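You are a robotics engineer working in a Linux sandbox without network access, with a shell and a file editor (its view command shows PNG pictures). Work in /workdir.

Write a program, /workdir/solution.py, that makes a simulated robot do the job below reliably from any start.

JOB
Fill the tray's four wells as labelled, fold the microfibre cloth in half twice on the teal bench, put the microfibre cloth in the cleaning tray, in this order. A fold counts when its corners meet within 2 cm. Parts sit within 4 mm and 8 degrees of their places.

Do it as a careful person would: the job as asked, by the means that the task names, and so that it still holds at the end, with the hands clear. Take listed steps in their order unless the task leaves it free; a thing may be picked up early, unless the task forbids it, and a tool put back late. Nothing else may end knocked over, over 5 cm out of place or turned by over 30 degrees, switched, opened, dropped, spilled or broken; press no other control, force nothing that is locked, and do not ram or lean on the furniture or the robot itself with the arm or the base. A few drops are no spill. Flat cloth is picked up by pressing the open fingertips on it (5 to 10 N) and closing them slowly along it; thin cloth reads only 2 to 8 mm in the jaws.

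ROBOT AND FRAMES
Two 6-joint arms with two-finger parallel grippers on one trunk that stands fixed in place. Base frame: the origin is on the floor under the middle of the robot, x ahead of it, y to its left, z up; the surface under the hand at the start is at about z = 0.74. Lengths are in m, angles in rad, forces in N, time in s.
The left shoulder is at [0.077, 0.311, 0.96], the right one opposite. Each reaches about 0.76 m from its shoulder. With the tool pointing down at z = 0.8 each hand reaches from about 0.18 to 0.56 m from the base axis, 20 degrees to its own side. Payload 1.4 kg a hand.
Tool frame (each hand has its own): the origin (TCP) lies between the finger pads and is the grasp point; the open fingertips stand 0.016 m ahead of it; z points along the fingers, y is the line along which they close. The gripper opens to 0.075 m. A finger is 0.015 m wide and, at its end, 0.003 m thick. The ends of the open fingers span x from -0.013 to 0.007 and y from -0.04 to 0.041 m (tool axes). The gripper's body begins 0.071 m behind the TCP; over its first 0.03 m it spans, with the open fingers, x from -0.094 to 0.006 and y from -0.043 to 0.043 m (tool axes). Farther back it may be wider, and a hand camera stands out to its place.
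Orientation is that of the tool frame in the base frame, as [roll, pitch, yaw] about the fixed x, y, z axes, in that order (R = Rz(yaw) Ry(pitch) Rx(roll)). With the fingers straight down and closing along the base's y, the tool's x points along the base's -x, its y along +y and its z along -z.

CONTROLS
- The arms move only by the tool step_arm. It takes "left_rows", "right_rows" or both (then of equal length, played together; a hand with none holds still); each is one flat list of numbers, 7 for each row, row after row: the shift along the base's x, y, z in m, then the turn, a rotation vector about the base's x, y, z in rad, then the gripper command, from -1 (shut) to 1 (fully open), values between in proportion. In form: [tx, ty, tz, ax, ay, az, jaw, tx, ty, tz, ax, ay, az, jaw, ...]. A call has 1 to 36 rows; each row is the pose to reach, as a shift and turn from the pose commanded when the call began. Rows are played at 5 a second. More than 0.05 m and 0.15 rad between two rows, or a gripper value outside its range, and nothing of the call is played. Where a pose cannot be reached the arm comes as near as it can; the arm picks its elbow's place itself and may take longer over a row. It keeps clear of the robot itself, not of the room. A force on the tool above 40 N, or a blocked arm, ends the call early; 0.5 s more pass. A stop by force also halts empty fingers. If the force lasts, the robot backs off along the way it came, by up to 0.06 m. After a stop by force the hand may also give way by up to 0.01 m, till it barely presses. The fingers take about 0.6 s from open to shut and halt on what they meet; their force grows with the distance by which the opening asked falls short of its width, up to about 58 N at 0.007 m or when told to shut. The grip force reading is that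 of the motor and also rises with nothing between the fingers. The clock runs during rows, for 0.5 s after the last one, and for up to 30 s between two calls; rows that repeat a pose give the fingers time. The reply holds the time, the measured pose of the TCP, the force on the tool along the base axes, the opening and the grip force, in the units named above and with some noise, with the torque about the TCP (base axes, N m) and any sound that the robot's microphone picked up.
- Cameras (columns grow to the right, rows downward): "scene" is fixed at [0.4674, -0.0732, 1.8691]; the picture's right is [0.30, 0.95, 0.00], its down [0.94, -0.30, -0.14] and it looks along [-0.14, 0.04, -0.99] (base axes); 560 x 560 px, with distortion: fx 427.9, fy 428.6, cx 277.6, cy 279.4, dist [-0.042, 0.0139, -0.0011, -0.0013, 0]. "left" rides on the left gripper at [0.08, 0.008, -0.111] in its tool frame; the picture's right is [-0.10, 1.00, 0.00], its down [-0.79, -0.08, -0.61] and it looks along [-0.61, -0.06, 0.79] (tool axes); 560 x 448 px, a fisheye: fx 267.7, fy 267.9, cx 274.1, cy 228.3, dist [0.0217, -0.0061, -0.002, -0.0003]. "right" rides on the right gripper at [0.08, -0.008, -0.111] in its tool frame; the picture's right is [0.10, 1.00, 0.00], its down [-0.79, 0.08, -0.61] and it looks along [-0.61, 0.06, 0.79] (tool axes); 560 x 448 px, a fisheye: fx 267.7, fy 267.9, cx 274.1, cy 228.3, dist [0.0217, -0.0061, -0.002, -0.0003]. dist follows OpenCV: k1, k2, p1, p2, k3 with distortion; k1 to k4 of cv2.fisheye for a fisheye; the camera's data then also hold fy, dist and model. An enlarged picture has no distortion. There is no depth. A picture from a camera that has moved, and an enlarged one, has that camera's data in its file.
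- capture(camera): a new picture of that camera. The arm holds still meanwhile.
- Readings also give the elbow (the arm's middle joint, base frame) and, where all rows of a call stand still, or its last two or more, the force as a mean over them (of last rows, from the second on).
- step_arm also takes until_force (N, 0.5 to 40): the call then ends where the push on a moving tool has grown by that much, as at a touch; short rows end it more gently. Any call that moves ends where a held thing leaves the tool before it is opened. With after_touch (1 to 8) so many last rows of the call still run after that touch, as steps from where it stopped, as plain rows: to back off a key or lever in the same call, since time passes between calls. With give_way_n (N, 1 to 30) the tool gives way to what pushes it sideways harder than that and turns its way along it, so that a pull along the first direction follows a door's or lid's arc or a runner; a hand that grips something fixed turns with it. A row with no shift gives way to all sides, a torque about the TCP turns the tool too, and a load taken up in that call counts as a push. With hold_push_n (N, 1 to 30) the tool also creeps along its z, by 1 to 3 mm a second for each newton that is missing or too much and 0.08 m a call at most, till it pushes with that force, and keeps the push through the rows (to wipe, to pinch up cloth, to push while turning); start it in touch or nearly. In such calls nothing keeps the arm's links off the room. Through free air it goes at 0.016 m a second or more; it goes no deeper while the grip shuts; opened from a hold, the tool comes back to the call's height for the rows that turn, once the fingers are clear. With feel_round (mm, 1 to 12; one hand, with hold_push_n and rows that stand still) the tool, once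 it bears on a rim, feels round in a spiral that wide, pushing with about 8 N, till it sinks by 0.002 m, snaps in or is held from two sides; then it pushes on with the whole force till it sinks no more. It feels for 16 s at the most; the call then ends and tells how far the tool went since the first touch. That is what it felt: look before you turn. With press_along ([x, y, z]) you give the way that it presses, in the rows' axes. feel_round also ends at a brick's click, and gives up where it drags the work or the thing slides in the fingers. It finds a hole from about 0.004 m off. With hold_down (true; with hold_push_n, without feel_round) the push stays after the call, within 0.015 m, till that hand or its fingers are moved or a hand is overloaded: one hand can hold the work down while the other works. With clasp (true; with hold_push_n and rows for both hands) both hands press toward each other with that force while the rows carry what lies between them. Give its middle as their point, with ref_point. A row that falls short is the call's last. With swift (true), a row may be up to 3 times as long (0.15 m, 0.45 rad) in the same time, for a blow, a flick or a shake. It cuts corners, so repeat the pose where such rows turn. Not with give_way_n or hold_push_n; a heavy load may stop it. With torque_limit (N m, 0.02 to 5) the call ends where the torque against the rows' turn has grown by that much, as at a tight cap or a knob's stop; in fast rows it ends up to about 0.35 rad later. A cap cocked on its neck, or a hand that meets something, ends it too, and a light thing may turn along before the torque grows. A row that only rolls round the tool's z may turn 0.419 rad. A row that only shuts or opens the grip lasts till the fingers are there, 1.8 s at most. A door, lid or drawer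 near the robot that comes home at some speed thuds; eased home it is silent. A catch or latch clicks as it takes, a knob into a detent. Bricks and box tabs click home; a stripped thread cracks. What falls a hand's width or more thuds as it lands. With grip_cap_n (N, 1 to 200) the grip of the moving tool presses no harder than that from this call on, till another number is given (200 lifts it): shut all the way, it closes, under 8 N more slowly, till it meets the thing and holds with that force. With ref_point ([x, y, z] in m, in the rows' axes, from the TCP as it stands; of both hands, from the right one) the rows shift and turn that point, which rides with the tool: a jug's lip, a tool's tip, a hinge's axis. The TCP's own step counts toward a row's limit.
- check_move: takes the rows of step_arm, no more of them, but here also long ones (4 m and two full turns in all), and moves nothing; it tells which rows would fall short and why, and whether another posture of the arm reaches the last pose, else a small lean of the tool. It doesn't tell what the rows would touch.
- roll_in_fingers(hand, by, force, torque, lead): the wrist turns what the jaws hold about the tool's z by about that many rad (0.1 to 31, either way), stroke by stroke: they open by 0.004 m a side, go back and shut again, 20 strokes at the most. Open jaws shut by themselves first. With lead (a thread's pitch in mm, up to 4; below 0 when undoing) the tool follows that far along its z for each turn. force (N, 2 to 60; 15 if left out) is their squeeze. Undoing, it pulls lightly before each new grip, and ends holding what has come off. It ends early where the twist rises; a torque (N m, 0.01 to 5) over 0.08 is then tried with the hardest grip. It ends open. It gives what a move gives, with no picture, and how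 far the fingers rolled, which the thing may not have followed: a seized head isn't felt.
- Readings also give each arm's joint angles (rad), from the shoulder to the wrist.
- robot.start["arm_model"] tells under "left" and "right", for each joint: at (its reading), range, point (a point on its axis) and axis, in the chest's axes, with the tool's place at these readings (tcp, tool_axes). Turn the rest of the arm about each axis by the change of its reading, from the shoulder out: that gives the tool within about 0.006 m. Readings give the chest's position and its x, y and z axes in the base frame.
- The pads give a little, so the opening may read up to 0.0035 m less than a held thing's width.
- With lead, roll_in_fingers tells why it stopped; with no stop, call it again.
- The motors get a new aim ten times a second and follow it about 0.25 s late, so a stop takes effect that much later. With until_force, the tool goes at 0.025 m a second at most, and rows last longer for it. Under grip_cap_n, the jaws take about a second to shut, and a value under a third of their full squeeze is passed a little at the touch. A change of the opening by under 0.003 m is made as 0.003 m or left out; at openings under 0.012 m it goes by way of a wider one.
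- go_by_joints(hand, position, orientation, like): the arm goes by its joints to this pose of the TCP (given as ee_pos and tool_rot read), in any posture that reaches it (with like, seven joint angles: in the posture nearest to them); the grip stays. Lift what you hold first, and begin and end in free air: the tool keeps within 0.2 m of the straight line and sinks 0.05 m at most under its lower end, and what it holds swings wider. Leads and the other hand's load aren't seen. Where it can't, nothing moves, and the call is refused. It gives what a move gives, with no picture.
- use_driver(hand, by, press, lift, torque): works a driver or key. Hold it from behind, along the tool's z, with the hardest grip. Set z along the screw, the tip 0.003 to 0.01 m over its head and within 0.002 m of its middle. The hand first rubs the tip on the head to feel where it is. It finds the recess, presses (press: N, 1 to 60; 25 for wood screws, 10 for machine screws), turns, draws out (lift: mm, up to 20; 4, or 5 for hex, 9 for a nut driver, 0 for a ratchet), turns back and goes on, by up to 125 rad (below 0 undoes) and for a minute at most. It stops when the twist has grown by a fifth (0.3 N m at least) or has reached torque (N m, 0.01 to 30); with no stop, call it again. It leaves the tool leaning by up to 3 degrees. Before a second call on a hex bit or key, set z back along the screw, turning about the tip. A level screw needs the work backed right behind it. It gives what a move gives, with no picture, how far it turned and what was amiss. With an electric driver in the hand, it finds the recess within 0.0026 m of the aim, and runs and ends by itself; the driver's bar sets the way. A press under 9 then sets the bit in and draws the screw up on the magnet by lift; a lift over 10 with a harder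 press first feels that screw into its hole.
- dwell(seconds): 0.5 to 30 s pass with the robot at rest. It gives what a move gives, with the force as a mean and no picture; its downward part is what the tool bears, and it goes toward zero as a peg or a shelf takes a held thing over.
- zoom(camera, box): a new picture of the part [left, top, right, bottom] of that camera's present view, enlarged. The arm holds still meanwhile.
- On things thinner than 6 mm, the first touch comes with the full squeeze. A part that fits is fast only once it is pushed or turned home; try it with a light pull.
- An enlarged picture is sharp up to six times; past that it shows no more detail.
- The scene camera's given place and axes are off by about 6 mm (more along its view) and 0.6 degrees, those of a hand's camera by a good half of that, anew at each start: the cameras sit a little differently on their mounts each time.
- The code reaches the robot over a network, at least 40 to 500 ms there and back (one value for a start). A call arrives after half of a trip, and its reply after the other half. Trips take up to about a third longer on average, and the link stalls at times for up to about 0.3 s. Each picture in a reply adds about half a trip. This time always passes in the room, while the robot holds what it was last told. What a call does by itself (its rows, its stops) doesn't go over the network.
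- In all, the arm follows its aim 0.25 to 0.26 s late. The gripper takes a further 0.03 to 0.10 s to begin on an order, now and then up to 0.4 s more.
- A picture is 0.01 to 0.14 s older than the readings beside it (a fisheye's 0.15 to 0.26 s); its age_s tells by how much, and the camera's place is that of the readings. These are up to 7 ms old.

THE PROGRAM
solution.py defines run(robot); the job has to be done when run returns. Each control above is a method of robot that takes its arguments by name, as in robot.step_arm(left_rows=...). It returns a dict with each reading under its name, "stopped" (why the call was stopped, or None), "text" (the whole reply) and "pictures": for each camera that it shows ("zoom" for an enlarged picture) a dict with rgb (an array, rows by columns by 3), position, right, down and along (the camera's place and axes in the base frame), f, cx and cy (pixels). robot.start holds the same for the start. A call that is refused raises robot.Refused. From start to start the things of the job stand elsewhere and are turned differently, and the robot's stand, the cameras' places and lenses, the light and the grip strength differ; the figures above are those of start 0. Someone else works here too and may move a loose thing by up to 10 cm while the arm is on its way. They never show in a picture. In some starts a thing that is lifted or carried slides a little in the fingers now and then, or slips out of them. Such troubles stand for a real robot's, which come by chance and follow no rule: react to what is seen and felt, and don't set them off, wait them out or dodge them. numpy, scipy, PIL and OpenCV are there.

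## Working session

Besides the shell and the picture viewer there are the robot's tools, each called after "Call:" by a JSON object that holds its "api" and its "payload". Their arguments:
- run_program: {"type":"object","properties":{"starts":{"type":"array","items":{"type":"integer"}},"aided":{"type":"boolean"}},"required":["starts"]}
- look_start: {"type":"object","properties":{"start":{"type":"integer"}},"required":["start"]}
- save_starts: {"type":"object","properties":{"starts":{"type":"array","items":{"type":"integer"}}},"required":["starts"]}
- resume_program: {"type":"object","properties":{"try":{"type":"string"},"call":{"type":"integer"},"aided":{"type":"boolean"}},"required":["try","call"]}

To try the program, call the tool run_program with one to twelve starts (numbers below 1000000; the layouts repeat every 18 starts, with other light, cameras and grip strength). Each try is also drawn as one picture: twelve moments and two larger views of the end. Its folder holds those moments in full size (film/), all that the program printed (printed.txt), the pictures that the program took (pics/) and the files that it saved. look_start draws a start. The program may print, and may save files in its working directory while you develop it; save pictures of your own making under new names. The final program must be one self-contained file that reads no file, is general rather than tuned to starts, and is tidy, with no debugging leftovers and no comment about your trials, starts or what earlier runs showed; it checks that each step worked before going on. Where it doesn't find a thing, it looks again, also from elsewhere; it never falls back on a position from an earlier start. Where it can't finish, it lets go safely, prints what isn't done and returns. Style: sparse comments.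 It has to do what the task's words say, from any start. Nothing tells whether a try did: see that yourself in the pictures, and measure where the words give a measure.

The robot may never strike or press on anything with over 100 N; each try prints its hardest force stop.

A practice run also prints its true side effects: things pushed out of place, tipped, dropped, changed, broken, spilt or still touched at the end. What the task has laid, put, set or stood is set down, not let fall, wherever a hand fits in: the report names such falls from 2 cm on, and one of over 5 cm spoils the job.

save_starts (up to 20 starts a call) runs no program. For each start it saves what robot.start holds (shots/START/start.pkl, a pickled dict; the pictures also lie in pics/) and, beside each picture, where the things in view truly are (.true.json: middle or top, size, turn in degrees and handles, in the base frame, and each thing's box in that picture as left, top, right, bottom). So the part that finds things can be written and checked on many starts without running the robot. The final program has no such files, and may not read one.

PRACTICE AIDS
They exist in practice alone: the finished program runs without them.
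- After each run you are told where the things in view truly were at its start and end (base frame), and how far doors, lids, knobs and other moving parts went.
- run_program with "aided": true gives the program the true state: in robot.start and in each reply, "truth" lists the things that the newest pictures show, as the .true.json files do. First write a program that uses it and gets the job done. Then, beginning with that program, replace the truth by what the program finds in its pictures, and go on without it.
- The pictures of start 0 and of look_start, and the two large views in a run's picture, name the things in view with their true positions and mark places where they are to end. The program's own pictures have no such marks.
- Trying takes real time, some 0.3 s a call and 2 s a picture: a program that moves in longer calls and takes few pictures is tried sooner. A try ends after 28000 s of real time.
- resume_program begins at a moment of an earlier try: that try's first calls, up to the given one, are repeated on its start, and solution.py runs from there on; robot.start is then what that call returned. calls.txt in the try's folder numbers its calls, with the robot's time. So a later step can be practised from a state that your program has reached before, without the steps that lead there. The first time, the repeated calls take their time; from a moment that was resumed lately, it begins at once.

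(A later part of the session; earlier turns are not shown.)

View /workdir/tmp/m.png

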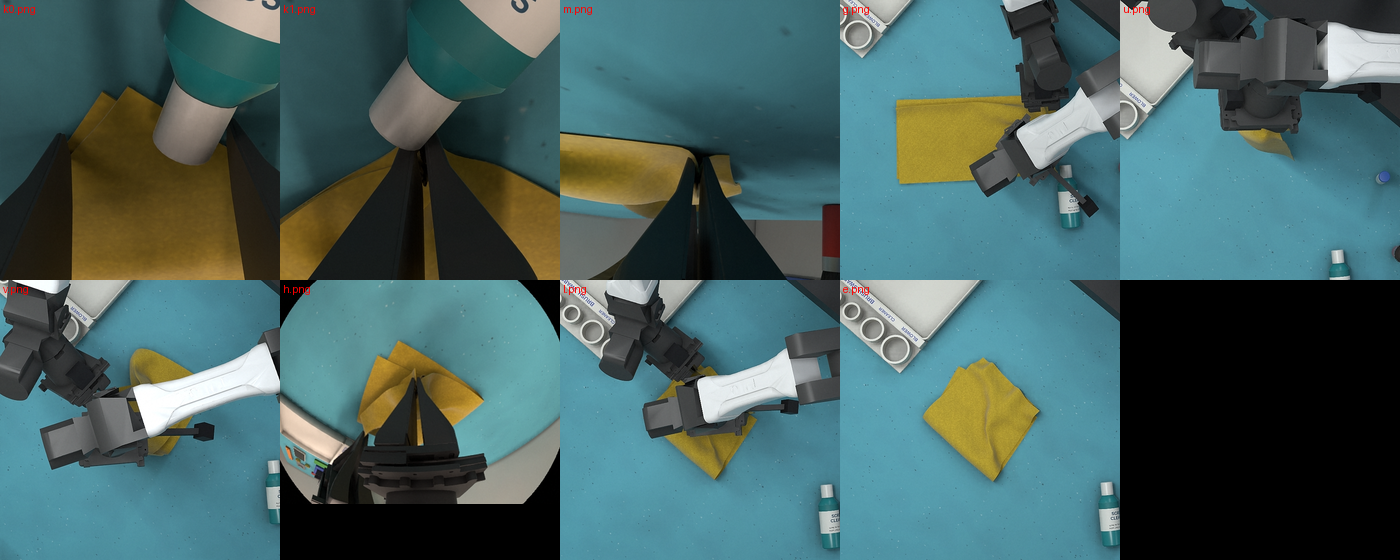

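```bash
cd /workdir && ls && wc -l src/*.py exp.py harness.py && cat src/10_base.py src/20_cam.py
```

```text
__pycache__
build.sh
core.py
dev.py
dry.py
exp.py
harness.py
mont.py
pics
runs
shots
show.sh
solution.py
src
start0
sum.sh
tmp
vis.py
  142 src/10_base.py
  192 src/20_cam.py
  387 src/30_arm.py
   52 src/60_sheet.py
   80 src/70_fold.py
  506 exp.py
   33 harness.py
 1392 total
"""Fill the tray's wells, fold the cloth twice and lay it in the tray.

The scene camera maps the specks in the bench top. The hand cameras find themselves
on that map, which gives each arm's joint errors; all moves are planned in true poses.
"""
import re

import cv2
import numpy as np
from scipy import ndimage
from scipy.optimize import least_squares
from scipy.spatial import cKDTree
from scipy.spatial.transform import Rotation

BENCH = 0.74
UP = np.array([0.0, 0.0, 1.0])
DOWN = np.diag([-1.0, 1.0, -1.0])
OPEN = 0.075
TIP = 0.016
JOINTS = [0, 1, 3, 4, 5, 6]


class Trouble(Exception):
    """A step that did not work."""


class OutOfReach(Trouble):
    """A move that the arm cannot make."""


# ---------------------------------------------------------------- geometry

def rot(v):
    return cv2.Rodrigues(np.asarray(v, float))[0]


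def rotvec(R):
    return Rotation.from_matrix(R).as_rotvec()


def nearest_rotation(M):
    u, _, v = np.linalg.svd(np.asarray(M, float))
    return u @ v


def norm(v):
    return np.linalg.norm(v, axis=-1)


def unit(v):
    v = np.asarray(v, float)
    return v / (norm(v)[..., None] + 1e-12)


def wrap(a):
    return (a + np.pi) % (2 * np.pi) - np.pi


def heading(a):
    return np.array([np.cos(a), np.sin(a), 0.0])


def bearing(v):
    return np.arctan2(v[1], v[0])


def at(p, z):
    return np.array([p[0], p[1], z])


def tool(yaw, tilt=0.0):
    """Fingers down, leaning by tilt toward the heading yaw, closing across it."""
    return rot([0, 0, yaw]) @ rot([0, -tilt, 0]) @ DOWN


def yaw_tilt(R):
    yaw = bearing(np.cross(R[:, 1], UP))
    return yaw, np.arctan2(R[:, 2] @ heading(yaw), -R[2, 2])


def skew(v):
    return np.cross(np.eye(3), np.asarray(v)[..., None, :])


def line(a, b, step=0.025, turn=0.1, rows=1):
    """Poses (position, rotation, opening) from after a up to b."""
    w = rotvec(b[1] @ a[1].T)
    n = int(max(rows, np.ceil(norm(b[0] - a[0]) / step), np.ceil(norm(w) / turn)))
    return [(a[0] + (b[0] - a[0]) * s, rot(w * s) @ a[1], a[2] + (b[2] - a[2]) * s)
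            for s in np.arange(1, n + 1) / n]


def route(poses, **pace):
    return [p for a, b in zip(poses, poses[1:]) for p in line(a, b, **pace)]


class Chain:
    """Kinematics of one arm."""

    def __init__(self, model, chest):
        self.q0 = np.array(model['at'])[JOINTS]
        self.limits = np.array(model['range'])[JOINTS]
        self.points = np.array(model['point'])[JOINTS] + chest
        self.axes = unit(np.array(model['axis'])[JOINTS])
        self.p0 = np.array(model['tcp']) + chest
        self.R0 = nearest_rotation(np.array(model['tool_axes']).T)

    def frames(self, q):
        R, t, points, axes = np.eye(3), np.zeros(3), [], []
        for point, axis, angle in zip(self.points, self.axes, q - self.q0):
            points.append(R @ point + t)
            axes.append(R @ axis)
            R = R @ rot(axis * angle)
            t = points[-1] - R @ point
        return R @ self.p0 + t, R @ self.R0, np.array(points), np.array(axes)

    def pose(self, q):
        return self.frames(q)[:2]

    def solve(self, p, R, q):
        """Joint angles for a pose, and how far they miss it."""
        for _ in range(30):
            now, turned, points, axes = self.frames(q)
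            miss = np.r_[p - now, 0.2 * rotvec(R @ turned.T)]
            if np.abs(miss).max() < 3e-5:
                break
            J = np.vstack([np.cross(axes, now - points).T, 0.2 * axes.T])
            step = np.linalg.solve(J.T @ J + 1e-5 * np.eye(6), J.T @ miss)
            q = q + step * min(1.0, 0.4 / np.abs(step).max())
            q[2] = max(q[2], 0.3)
        return q, norm(miss)

    def load(self, q):
        """Rough gravity torque on each joint."""
        p, _, points, axes = self.frames(q)
        centres = [points[0], (points[1] + points[2]) / 2, (points[2] + points[3]) / 2,
                   points[4], points[5], 0.7 * points[5] + 0.3 * p]
        masses = np.array([0.0, 1.2, 0.9, 0.4, 0.35, 0.7])
        levers = np.triu(np.ones((6, 6)))[..., None] * (np.array(centres) - points[:, None])
        return (axes * np.cross(masses @ levers, -9.8 * UP)).sum(1)


# ---------------------------------------------------------------- cameras

class View:
    """A picture with its camera."""

    def __init__(self, picture):
        self.rgb = picture['rgb']
        self.p = np.array(picture['position'], float)
        self.R = nearest_rotation(np.array([picture[k] for k in ('right', 'down', 'along')]).T)
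        self.f = np.array([picture['f'], picture.get('fy', picture['f'])])
        self.c = np.array([picture['cx'], picture['cy']])
        self.model = picture.get('model')
        self.k = np.array(picture.get('dist', []), float)
        self.hand = None

    def _distort(self, x):
        if self.model != 'radial':
            return x
        k, a, b = self.k, x[..., :1], x[..., 1:]
        r = np.minimum(a * a + b * b, 2.0)
        tangent = [2 * k[2] * a * b + k[3] * (r + 2 * a * a), 2 * k[3] * a * b + k[2] * (r + 2 * b * b)]
        return x * (1 + k[0] * r + k[1] * r ** 2 + k[4] * r ** 3) + np.concatenate(tangent, -1)

    def _fisheye(self, t):
        return 1 + sum(k * t ** (2 * i + 2) for i, k in enumerate(self.k))

    def project(self, points):
        X = (np.asarray(points, float) - self.p) @ self.R
        if self.model == 'fisheye':
            t = np.minimum(np.arctan2(norm(X[..., :2]), X[..., 2]), 1.6)[..., None]
            x = unit(X[..., :2]) * t * self._fisheye(t)
        else:
            x = self._distort(X[..., :2] / np.maximum(X[..., 2:], 1e-3))
        return x * self.f + self.c

    def rays(self, pixels):
        """Directions in the camera's axes."""
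        d = (np.asarray(pixels, float) - self.c) / self.f
        if self.model == 'fisheye':
            t = r = norm(d)[..., None]
            for _ in range(6):
                t = r / self._fisheye(t)
            return np.concatenate([unit(d) * np.sin(t), np.cos(t)], -1)
        x = d
        for _ in range(6):
            x = x + d - self._distort(x)
        return unit(np.concatenate([x, np.ones_like(x[..., :1])], -1))

    def ground(self, pixels, z=BENCH):
        d = self.rays(pixels) @ self.R.T
        return self.p + d * (z - self.p[2]) / np.minimum(d[..., 2:], -1e-3)

    def inside(self, pixels, margin=0):
        size = np.array(self.rgb.shape[1::-1])
        ok = ((pixels >= margin) & (pixels <= size - 1 - margin)).all(-1)
        return ok & (norm(pixels - self.c) < 285 - margin) if self.model == 'fisheye' else ok

    def box(self, points, margin=4):
        """A square zoom box round some points."""
        px = self.project(points).reshape(-1, 2)
        size = np.array(self.rgb.shape[1::-1]) - 1
        half = np.clip(np.ptp(px, axis=0).max() / 2 + margin, 35, size.min() / 2)
        mid = np.clip((px.min(0) + px.max(0)) / 2, half, size - half)
        return [int(v) for v in np.r_[mid - half, mid + half]]


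def sample(image, pixels):
    flat = np.asarray(pixels, np.float32).reshape(-1, 2)
    padded = np.zeros((-(-len(flat) // 1000) * 1000, 2), np.float32)
    padded[:len(flat)] = flat
    out = cv2.remap(image, padded.reshape(-1, 1000, 2), None, cv2.INTER_LINEAR, borderMode=cv2.BORDER_REPLICATE)
    return out.reshape(len(padded), -1)[:len(flat)].reshape(np.shape(pixels)[:-1] + image.shape[2:])


def channels(rgb, blur=3):
    return np.moveaxis(cv2.medianBlur(rgb, blur).astype(np.float32) + 2, -1, 0)


def teal(rgb):
    r, g, b = channels(rgb, 5)
    return (r < 0.82 * g) & (b > 0.75 * g) & (b < 1.4 * g) & (g > 40)


def specks(rgb, least):
    """Light and dark specks in the bench top: pixels and signed strengths."""
    bench = ndimage.binary_closing(teal(rgb), iterations=2).astype(np.uint8)
    bench = cv2.erode(bench, np.ones((11, 11), np.uint8), borderValue=0) > 0
    if bench.sum() < 500:
        return np.zeros((0, 2)), np.zeros(0)
    grey = np.log(rgb.astype(np.float32) @ np.float32([0.3, 0.4, 0.3]) + 8)
    d = cv2.GaussianBlur(grey, (0, 0), 1.1) - cv2.GaussianBlur(grey, (0, 0), 2.2)
    d /= 1.48 * np.median(np.abs(d[bench])) + 1e-6
    size = np.abs(d)
    y, x = np.nonzero(bench & (size > least) & (size >= cv2.dilate(size, np.ones((7, 7), np.uint8))))
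    xx = d[y, x + 1] + d[y, x - 1] - 2 * d[y, x]
    yy = d[y + 1, x] + d[y - 1, x] - 2 * d[y, x]
    xy = (d[y + 1, x + 1] + d[y - 1, x - 1] - d[y + 1, x - 1] - d[y - 1, x + 1]) / 4
    round_ = xx * yy - xy ** 2 > 0.13 * (xx + yy) ** 2
    x, y, xx, yy = x[round_], y[round_], xx[round_], yy[round_]
    return np.c_[x - (d[y, x + 1] - d[y, x - 1]) / (2 * xx), y - (d[y + 1, x] - d[y - 1, x]) / (2 * yy)], d[y, x]


def bench_hits(p, R, rays, pivot):
    """Where rays meet the bench, and how that follows a shift and a turn about pivot."""
    w = rays @ R.T
    fall = np.minimum(w[:, 2], -0.05)
    reach = (BENCH - p[2]) / fall
    hits = p + w * reach[:, None]
    A = np.tile(np.eye(3)[:2], (len(w), 1, 1))
    A[:, :, 2] = -w[:, :2] / fall[:, None]
    return hits[:, :2], np.concatenate([A, -A @ skew(hits - pivot)], 2), reach


def moved(p, R, x, pivot):
    return pivot + x[:3] + rot(x[3:]) @ (p - pivot), rot(x[3:]) @ R


class SpeckMap:
    """The bench's specks as the scene camera sees them."""

    def __init__(self, view):
        self.p, self.R = view.p, view.R
        self.rays, self.signs = np.zeros((0, 3)), np.zeros(0)
        self.place(self.p, self.R)

    def place(self, p, R):
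        self.p, self.R = p, R
        self.xy, self.J, _ = bench_hits(p, R, self.rays, p)
        self.tree = cKDTree(np.c_[self.xy, self.signs])

    def add(self, view):
        pixels, strength = specks(view.rgb, 4.5)
        rays, signs = view.rays(pixels), np.sign(strength)
        new = self.tree.query(np.c_[bench_hits(self.p, self.R, rays, self.p)[0], signs])[0] > 0.002
        self.rays, self.signs = np.vstack([self.rays, rays[new]]), np.r_[self.signs, signs[new]]
        self.place(self.p, self.R)

    def _search(self, hits, J, noise, signs, prior, beam=120):
        """Beam search over the pairings of specks, with a Kalman update for each."""
        X, P, score = np.zeros((1, 6)), prior[None], np.zeros(1)
        for hit, Ji, N, sign in zip(hits, J, noise, signs):
            guess = hit + X @ Ji.T
            PJ = P @ Ji.T
            S = Ji @ PJ + 2 * N
            W = np.linalg.inv(S)
            k = 24 if len(X) < beam else 6
            e = self.xy[self.tree.query(np.c_[guess, np.full(len(X), sign)], k)[1]] - guess[:, None]
            gain = np.log(6.4e-5) - 0.5 * (np.log(np.linalg.det(S))[:, None] + np.einsum('bki,bij,bkj->bk', e, W, e))
            gain = (np.c_[gain, np.full(len(X), np.log(0.4))] + score[:, None]).ravel()
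            best = np.argsort(-gain)[:beam]
            b, c = np.divmod(best, k + 1)
            K = (PJ @ W)[b] * (c < k)[:, None, None]
            X = X[b] + np.einsum('bij,bj->bi', K, e[b, np.minimum(c, k - 1)])
            P, score = P[b] - K @ PJ[b].transpose(0, 2, 1), gain[best]
        return X[0], P[0], score[0]

    def locate(self, view, pivot, shift, turn):
        """The camera's true pose, its information, and how it follows the scene camera's pose."""
        pixels, strength = specks(view.rgb, 3.8)
        if len(pixels) < 6 or len(self.xy) < 100:
            return None
        rays, signs = view.rays(pixels), np.sign(strength)
        hits, J, reach = bench_hits(view.p, view.R, rays, pivot)
        usable = (reach < 0.5) & (np.abs(J[:, :, 2]).max(1) < 3) & (self.tree.query(np.c_[hits, signs])[0] < 0.04)
        keep = [i for i in np.argsort(-np.minimum(np.abs(strength), 9) / np.sqrt(reach)) if usable[i]]
        if len(keep) < 6:
            return None
        rays, signs, hits, J, reach = rays[keep], signs[keep], hits[keep], J[keep], reach[keep]
        noise = J[:, :, :3] @ J[:, :, :3].transpose(0, 2, 1) * (reach[:, None, None] * 0.0026) ** 2
        noise += np.eye(2) * 0.0004 ** 2
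        prior = np.diag(np.repeat([shift, turn], 3) ** 2)
        x, C, score = self._search(hits[:45], J[:45], noise[:45], signs[:45], prior)
        if score < (25 if turn > 0.02 else 12):
            return None
        guess = hits + J @ x
        for _ in range(5):
            match = self.tree.query(np.c_[guess, signs])[1]
            e = self.xy[match] - guess
            good = np.einsum('ni,nij,nj->n', e, np.linalg.inv(noise + J @ C @ J.transpose(0, 2, 1)), e) < 8
            p, R = moved(view.p, view.R, x, pivot)
            hits, J, _ = bench_hits(p, R, rays, pivot + x[:3])
            JW = J[good].transpose(0, 2, 1) @ np.linalg.inv(noise[good])
            info = (JW @ J[good]).sum(0)
            C = np.linalg.inv(info + np.linalg.inv(prior))
            dx = C @ (np.einsum('nij,nj->i', JW, (self.xy[match] - hits)[good]) - np.linalg.solve(prior, x))
            x = np.r_[x[:3] + dx[:3], rotvec(rot(dx[3:]) @ rot(x[3:]))]
            guess = hits + J @ dx
        if good.sum() < 8:
            return None
        return moved(view.p, view.R, x, pivot), C, C @ (JW @ self.J[match[good]]).sum(0)
```

```bash
cd /workdir && cat src/30_arm.py
```

```text
# ---------------------------------------------------------------- arms

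# An arm's errors: joint offsets, sag under load and backlash, the camera's seat, and the
# tool's shift in the middle of its work space, where the readings are nearly right.
ERROR_MEAN = np.r_[0, -0.005, 0, 0, 0, 0, 0, 0.0007, 0, 0.0073, 0.007, 0,
                   -0.003, -0.0017, -0.0004, -0.0008, -0.003, -0.0018, np.zeros(9)]
ERROR_SPREAD = np.r_[0.008, 0.01, 0.01, 0.065, 0.05, 0.06, 1e-5, 0.0005, 0.0007, 0.003, 0.005, 0.003,
                     np.full(6, 0.001), np.full(3, 0.0006), np.full(3, 0.005), np.full(3, 0.0012)]
SCENE_SPREAD = np.array([0.006, 0.006, 0.012, 0.01, 0.01, 0.01])
WOBBLE = np.diag(np.repeat([0.0006, 0.0025], 3) ** 2)
FRICTION = np.array([0.008, 0.024, 0.021, 0.021, 0.019, 0.015])
STIFFNESS = np.array([80.0, 80.0, 80.0, 10.0, 10.0, 10.0])
FINGER_APEX = np.array([0.0058, 0.0395, 0.0160])


class Arm:
    def __init__(self, name, start):
        self.name, self.side = name, 1 if name == 'left' else -1
        self.chain = Chain(start['arm_model'][name], np.array(start['chest position']))
        self.shoulder = self.chain.points[0]
        self.read(start)
        middle = self.chain.solve(np.array([0.4, 0.3 * self.side, 0.85]), DOWN, self.q)[0]
        self.middle = middle, np.array([np.ones(6), self.chain.load(middle), np.zeros(6)])
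        self.fixes = []
        self.adopt(ERROR_MEAN)
        self.aim, self.jaw = self.q.copy(), self.opening
        self.way, self.droop = np.zeros(6), np.zeros(6)
        self.plain = View(start['pictures'][name])
        p, R = self.chain.pose(self.q)
        self.mount = R.T @ (self.plain.p - p), R.T @ self.plain.R

    def read(self, reply):
        p = np.array(reply[self.name + '_ee_pos'])
        R = Rotation.from_euler('xyz', reply[self.name + '_tool_rot']).as_matrix()
        q = np.array(reply[self.name + '_joint angles'])[JOINTS]
        exact, miss = self.chain.solve(p, R, q)
        self.q = exact if miss < 1e-3 and np.abs(exact - q).max() < 0.01 else q
        self.opening = reply[self.name + '_opening']
        self.grip = reply[self.name + '_grasp_force']
        self.force = np.array(reply[self.name + '_ft_force'])

    def adopt(self, errors):
        self.errors, self.shift = errors, np.zeros(3)
        p, _, self.middle_gradient = self.model(*self.middle)
        self.shift = self.chain.pose(self.middle[0])[0] - p + errors[24:]

    def terms(self):
        return np.array([np.ones(6), self.chain.load(self.q), np.tanh((self.aim - self.q - self.droop) / 0.005)])

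    def model(self, q, terms):
        """The tool's true pose at these readings, and its gradient by the joints' errors."""
        p, R, points, axes = self.chain.frames(q + (terms * self.errors[:18].reshape(3, 6)).sum(0))
        J = np.vstack([np.cross(axes, p - points).T, axes.T])
        return p + self.shift, R, np.hstack([J * term for term in terms])

    def pose(self):
        return self.model(self.q, self.terms())[:2]

    def state(self):
        return (*self.pose(), self.jaw)

    def camera(self, p, R):
        return p + R @ (self.mount[0] + self.errors[18:21]), R @ rot(self.errors[21:24]) @ self.mount[1]

    def view_from(self, p, R):
        self.plain.p, self.plain.R = self.camera(p, R)
        return self.plain

    def joints(self, p, R, near=None):
        """Readings at which the tool truly has this pose, or None."""
        if near is None:
            swing = self.side * -bearing(p - self.shoulder)
            roll = wrap(yaw_tilt(R)[0] - bearing(p - self.shoulder))
            near = np.array([swing, 0.8, 1.2, 1.0, 1.57, self.side * roll])
        q, miss = self.chain.solve(p - self.shift, R, near + self.errors[:6])
        q = q - self.errors[:6] - self.errors[6:12] * self.chain.load(q)
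        room = np.minimum(q - self.chain.limits[:, 0], self.chain.limits[:, 1] - q)
        return q if miss < 5e-4 and room.min() > 0.02 and q[2] > 0.38 else None

    def misfit(self, fix):
        """How far a camera fix lies from the error model, and the model's gradient."""
        p, R, J = self.model(fix['q'], fix['terms'])
        J[:3] -= self.middle_gradient[:3]
        cp, cR = self.camera(p, R)
        turn = fix['pose'][1] @ cR.T
        miss = np.r_[fix['pose'][0] + turn @ (p - cp) - p, rotvec(turn)]
        seat = np.block([[R, skew(cp - p) @ R], [np.zeros((3, 3)), R]])
        return miss, np.hstack([J, seat, np.eye(6)[:, :3]])

    def strain(self, force):
        """The lead of the joints that makes the tool push with this force."""
        p, _, points, axes = self.chain.frames(self.q)
        return np.cross(axes, p - points) @ force / STIFFNESS

    def aims(self, path):
        """Joint aims for a path: each joint is led by its friction."""
        q, way, out = self.q, np.clip((self.aim - self.q - self.droop) / FRICTION, -1, 1), []
        for p, R, jaw in path:
            target = self.joints(p, R, q)
            if target is None:
                raise OutOfReach(f'the {self.name} hand cannot reach {np.round(p, 2)}')
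            step = target - q
            way = np.where(np.abs(step) > 0.0015, np.sign(step), way)
            aim = target + self.droop + way * (FRICTION - self.errors[12:18])
            out.append((np.clip(aim, self.chain.limits[:, 0] + 0.002, self.chain.limits[:, 1] - 0.002), jaw))
            q = target
        return out


def finger_shift(view, mount):
    """Shift and roll of the camera's seat that put the open fingertips where they are seen."""
    p, R = mount
    centre = FINGER_APEX * [1, 0, 1]
    across = np.array([0.0, 1.0, 0.0])
    sight = unit((centre - p) * [1, 0, 1])
    back = np.cross(across, sight)
    back *= -np.sign(back[2])
    view.p, view.R = p, R
    span, found = np.arange(-0.012, 0.012, 0.0001), []
    grey = cv2.GaussianBlur(view.rgb.astype(np.float32).mean(2), (0, 0), 0.6)
    for side in (-1, 1):
        grid = centre + (side * FINGER_APEX[1] + span)[None, :, None] * across + span[:, None, None] * back
        patch = sample(grey, view.project(grid))
        dark, light = np.percentile(patch[-30:], 10), np.median(patch[:120])
        labels = ndimage.label(patch < (dark + light) / 2)[0]
        finger = labels == np.bincount(labels[-1], minlength=2)[1:].argmax() + 1
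        rows = np.nonzero(finger.sum(1) >= 10)[0]
        if light < 1.5 * dark + 8 or len(rows) < 50 or rows[0] < 30:
            return None
        y, x = np.nonzero(finger[rows[0]:rows[0] + 30])
        if not 700 < len(x) < 1500:
            return None
        found.append([side * FINGER_APEX[1] + span[0] + 0.0001 * x.mean(), span[0] + 0.0001 * (rows[0] + y.mean())])
    (y0, h0), (y1, h1) = found
    scale = 2 * FINGER_APEX[1] / (y1 - y0)
    seen = centre + (y0 + y1) / 2 * across + ((h0 + h1) / 2 - 0.0017) * back
    roll = rot(np.cross(unit((y1 - y0) * across + (h1 - h0) * back), across))
    return np.r_[centre - scale * roll @ (seen - p) - p, rotvec(roll)]


class Rig:
    """The robot, moved and read in true poses."""

    def __init__(self, robot):
        self.robot = robot
        self.left, self.right = self.arms = [Arm(name, robot.start) for name in ('left', 'right')]
        self.scene = View(robot.start['pictures']['scene'])
        self.map = SpeckMap(self.scene)
        self.calibrated = False

    @staticmethod
    def _steps(aims):
        """Rows of joint aims, split until each is short enough for the robot."""
        def split(a, b):
            for arm in aims:
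                (p0, R0), (p1, R1) = arm.chain.pose(a[arm][0]), arm.chain.pose(b[arm][0])
                if norm(p1 - p0) > 0.047 or norm(rotvec(R1 @ R0.T)) > 0.143:
                    middle = {arm: ((a[arm][0] + b[arm][0]) / 2, b[arm][1]) for arm in aims}
                    return split(a, middle) + split(middle, b)
            return [b]

        steps = [{arm: (arm.aim, arm.jaw) for arm in aims}]
        for i in range(max(len(a) for a in aims.values())):
            steps += split(steps[-1], {arm: a[min(i, len(a) - 1)] for arm, a in aims.items()})
        return steps[1:]

    @staticmethod
    def _rows(steps):
        rows = {}
        for arm in steps[0]:
            p0, R0 = arm.chain.pose(arm.aim)
            poses = [(*arm.chain.pose(step[arm][0]), step[arm][1]) for step in steps]
            rows[arm.name + '_rows'] = [float(v) for p, R, jaw in poses for v in
                                        (*(p - p0), *rotvec(R @ R0.T), np.clip(2 * jaw / OPEN - 1, -1, 1))]
        return rows

    def send(self, aims, free=True, **options):
        """Play joint aims; returns why the robot stopped, if it did."""
        steps = self._steps(aims)
        for chunk in np.array_split(np.array(steps), -(-len(steps) // 36)):
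            reply = self.robot.step_arm(**self._rows(chunk), **options)
            stop = reply['stopped']
            short = dict(re.findall(r'(left|right) hand out of reach[^:]*: rows? (\d+)', reply['text']))
            for arm in self.arms:
                before = arm.q
                arm.read(reply)
                if arm in aims and short and not stop:
                    arm.aim, arm.jaw = chunk[min(map(int, short.values())) - 1][arm]
                    if arm.name in short:
                        arm.aim = arm.q + arm.droop + np.clip(arm.aim - arm.q - arm.droop, -FRICTION, FRICTION)
                elif arm in aims:
                    self._track(arm, before, [step[arm] for step in chunk], stop, free and not options)
                elif stop and 'measured one' in stop and f'{arm.name} hand' in stop:
                    arm.aim = arm.q.copy()
            if stop or short:
                return stop or 'out of reach'
        return None

    @staticmethod
    def _track(arm, before, steps, stop, free):
        """Keep account of the commanded joints and of how far the arm droops below them."""
        start, (arm.aim, arm.jaw) = arm.aim, steps[-1]
        if stop and "row's line" in stop:
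            here = arm.chain.pose(arm.q)[0]
            ends = [start] + [step[0] for step in steps]
            dense = [a + (b - a) * s for a, b in zip(ends, ends[1:]) for s in np.linspace(0, 1, 10)]
            arm.aim = min(dense, key=lambda q: norm(arm.chain.pose(q)[0] - here))
        elif stop:
            arm.aim = arm.q.copy()
        elif free:
            lag = arm.aim - arm.q - arm.droop
            last_step = steps[-1][0] - ([start] + [s[0] for s in steps if np.any(s[0] != steps[-1][0])])[-1]
            led = (np.abs(arm.q - before) > 0.003) & (lag * last_step > 0) & (np.abs(lag) > 0.4 * FRICTION)
            arm.droop += np.where(led | (np.abs(lag) > FRICTION), 0.7 * (lag - np.sign(lag) * FRICTION), 0)
        if stop:
            arm.jaw = arm.opening if steps[-1][1] > arm.opening else max(steps[-1][1], 0.0)

    def play(self, paths, rest=1, **options):
        aims = {}
        for arm, path in paths.items():
            before = path[-2] if len(path) > 1 else arm.state()
            ease = [line(before, path[-1], 1, 1, 10)[i] for i in (5, 8, 9)]
            far = norm(path[-1][0] - before[0]) > 0.008 or norm(rotvec(path[-1][1] @ before[1].T)) > 0.03
            aims[arm] = arm.aims(path[:-1] + ease if far else path)
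        count = max(len(a) for a in aims.values()) + rest
        return self.send({arm: a + a[-1:] * (count - len(a)) for arm, a in aims.items()}, **options)

    def move(self, arm, p=None, R=None, jaw=None, step=0.025, **options):
        now = arm.state()
        goal = [a if b is None else b for a, b in zip(now, (p, R, jaw))]
        return self.play({arm: line(now, goal, step)}, **options)

    def settle(self, goals, within=0.001, tries=4):
        """Nudge hands onto their poses."""
        for _ in range(tries):
            off = {arm: goal for arm, goal in goals.items() if norm(arm.pose()[0] - goal[0]) > within
                   or norm(rotvec(goal[1] @ arm.pose()[1].T)) > 8 * within}
            if not off:
                return
            self.play({arm: [(*goal[:2], arm.jaw)] for arm, goal in off.items()})

    def swing(self, goals):
        """Go by the joints through free air."""
        aims = {}
        for arm, (p, R, jaw) in goals.items():
            q = arm.joints(p, R)
            if q is None:
                raise OutOfReach(f'the {arm.name} hand cannot reach {np.round(p, 2)}')
            q = q + arm.droop + np.sign(q - arm.q) * FRICTION
            n = max(2, int(np.abs(q - arm.aim).max() / 0.085) + 2)
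            shares = np.sin(np.linspace(0, np.pi / 2, n + 1)[1:]) * 0.5 + np.arange(1, n + 1) / n * 0.5
            aims[arm] = [(arm.aim + (q - arm.aim) * s, jaw) for s in (*shares, 1, 1)]
        return self.send(aims)

    def grip(self, jaws, rows=3, rest=2, **options):
        return self.send({arm: [(arm.aim, arm.jaw + (jaw - arm.jaw) * min(1, k / rows)) for k in range(1, rows + rest + 1)]
                          for arm, jaw in jaws.items()}, **options)

    def overhead(self, points=None):
        """The scene camera's picture, or the part of it round some points."""
        if points is None:
            view = View(self.robot.capture(camera='scene')['pictures']['scene'])
        else:
            view = View(self.robot.zoom(camera='scene', box=self.scene.box(points))['pictures']['zoom'])
        view.p, view.R = self.map.p, self.map.R
        return view

    def look(self, arm, points=None, learn=True):
        """A hand camera's picture, whole (which can also refine the arm's model) or round some points."""
        if points is None:
            view = View(self.robot.capture(camera=arm.name)['pictures'][arm.name])
        else:
            box = arm.view_from(*arm.pose()).box(points)
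            view = View(self.robot.zoom(camera=arm.name, box=box)['pictures']['zoom'])
        view.p, view.R = arm.camera(*arm.pose())
        if points is None and learn:
            spread = (0.004, 0.015) if len(arm.fixes) > 2 else (0.006, 0.06)
            found = self.map.locate(view, arm.pose()[0], *spread)
            if found:
                arm.fixes.append(dict(q=arm.q, terms=arm.terms(), pose=found[0], C=found[1], follows=found[2],
                                      pivot=arm.pose()[0]))
                del arm.fixes[14:-30]
                self.fit([arm])
                view.p, view.R = arm.camera(*arm.pose())
        view.hand = (*arm.pose(), arm.opening)
        return view

    def fit(self, arms):
        """Fit the arms' errors to their fixes; until calibrated, the scene camera's pose too."""
        size = len(ERROR_MEAN)
        spread = np.r_[np.tile(ERROR_SPREAD, len(arms)), SCENE_SPREAD * (1e-4 if self.calibrated else 1)]
        scene = np.zeros(6)
        for _ in range(2 if self.calibrated else 4):
            H = np.diag(spread ** -2.0)
            g = -H @ np.concatenate([arm.errors - ERROR_MEAN for arm in arms] + [scene])
            for i, arm in enumerate(arms):
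                for fix in arm.fixes:
                    miss, J = arm.misfit(fix)
                    miss = miss + fix['follows'] @ scene
                    A = np.zeros((6, len(spread)))
                    A[:, i * size:(i + 1) * size], A[:, -6:] = J, -fix['follows']
                    W = np.linalg.inv(fix['C'] + WOBBLE)
                    if self.calibrated:
                        W /= max(1.0, miss @ W @ miss / 15)
                    H, g = H + A.T @ W @ A, g + A.T @ W @ miss
            step = np.linalg.solve(H, g)
            for i, arm in enumerate(arms):
                arm.adopt(arm.errors + step[i * size:(i + 1) * size])
            scene = scene + step[-6:]
        return scene

    def park(self, *arms):
        self.rise(*arms)
        self.swing({arm: (np.array([0.13, 0.57 * arm.side, 1.0]), tool(1.2 * arm.side, 0.3), arm.jaw) for arm in arms})

    def rise(self, *arms, height=0.93):
        """Lift hands straight up, drawing in and leaning out as far as the reach needs."""
        paths = {}
        for arm in arms:
            path = [arm.state()]
            while path[-1][0][2] < height - 0.005:
                p, R, jaw = path[-1]
                out = unit(at(p - arm.shoulder, 0))
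                ways = [(p + 0.02 * UP - pull * out, rot(lean * np.cross(out, UP)) @ R, jaw)
                        for pull, lean in ((0, 0), (0, 0.04), (0.01, 0.06), (0.025, 0.08), (-0.01, -0.06))]
                way = next((w for w in ways if arm.joints(w[0], w[1]) is not None), None)
                if way is None:
                    break
                path.append(way)
            if len(path) > 1:
                paths[arm] = path[1:]
        if paths:
            self.play(paths, rest=0)

    def survey(self):
        """Add the bench's specks within reach to the map."""
        self.scene = whole = self.overhead()
        bench = teal(whole.rgb)
        half = 0.21 * whole.f[0] / (whole.p[2] - BENCH)
        pixels = np.argwhere(bench)[::37, ::-1]
        places = whole.ground(pixels)
        pixels = pixels[(places[:, 0] < 0.9) & (np.abs(places[:, 1]) < 0.58)]
        total = len(pixels)
        while len(pixels) > 0.04 * total:
            centres = np.clip(pixels[::7], half, np.array(bench.shape[::-1]) - 1 - half)
            covered = np.abs(pixels[None] - centres[:, None]).max(2) < half - 2
            best = covered.sum(1).argmax()
            if not covered[best].any():
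                break
            box = [int(v) for v in np.r_[centres[best] - half, centres[best] + half]]
            self.map.add(View(self.robot.zoom(camera='scene', box=box)['pictures']['zoom']))
            pixels = pixels[~covered[best]]

    def calibrate(self):
        """Find the arms' joint errors, the cameras' seats and the scene camera's true pose."""
        self.park(*self.arms)
        self.survey()
        seats = {arm: [] for arm in self.arms}
        stations = [(0.40, 0.33, 0.93, -0.5, 0.25), (0.55, 0.27, 0.92, 0.1, 0.55), (0.47, 0.15, 0.91, 0.5, 0.35),
                    (0.44, 0.17, 0.90, -0.9, 0.15), (0.34, 0.19, 0.91, 0.0, 0.05), (0.50, 0.20, 0.90, -0.2, 0.35),
                    (0.48, 0.28, 0.91, -0.7, 0.35), (0.38, 0.22, 0.92, 0.3, 0.2)]
        for n, (x, y, z, yaw, tilt) in enumerate(stations):
            if n >= 5 and all(len(arm.fixes) >= 4 and len(seats[arm]) >= 2 for arm in self.arms):
                break
            self.swing({arm: (np.array([x, y * arm.side, z]), tool(yaw * arm.side, tilt), OPEN) for arm in self.arms})
            for arm in self.arms:
                self.look(arm)
                if len(seats[arm]) < 3:
                    p, R = arm.pose()
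                    seat = finger_shift(self.look(arm, p + np.array([[0, 0.052, TIP], [0, -0.052, TIP]]) @ R.T), arm.mount)
                    if seat is not None:
                        seats[arm].append(seat)
        for arm in self.arms:
            if len(arm.fixes) < 3:
                raise Trouble(f'the {arm.name} camera does not find the bench')
            if seats[arm]:
                seat = np.median(seats[arm], axis=0)
                arm.mount = arm.mount[0] + seat[:3], rot(seat[3:]) @ arm.mount[1]
        scene = self.fit(self.arms)
        self.map.place(*moved(self.map.p, self.map.R, scene, self.map.p))
        self.scene.p, self.scene.R = self.map.p, self.map.R
        for arm in self.arms:
            for fix in arm.fixes:
                fix['pose'] = moved(*fix['pose'], fix['follows'] @ scene, fix['pivot'])
        self.calibrated = True
```

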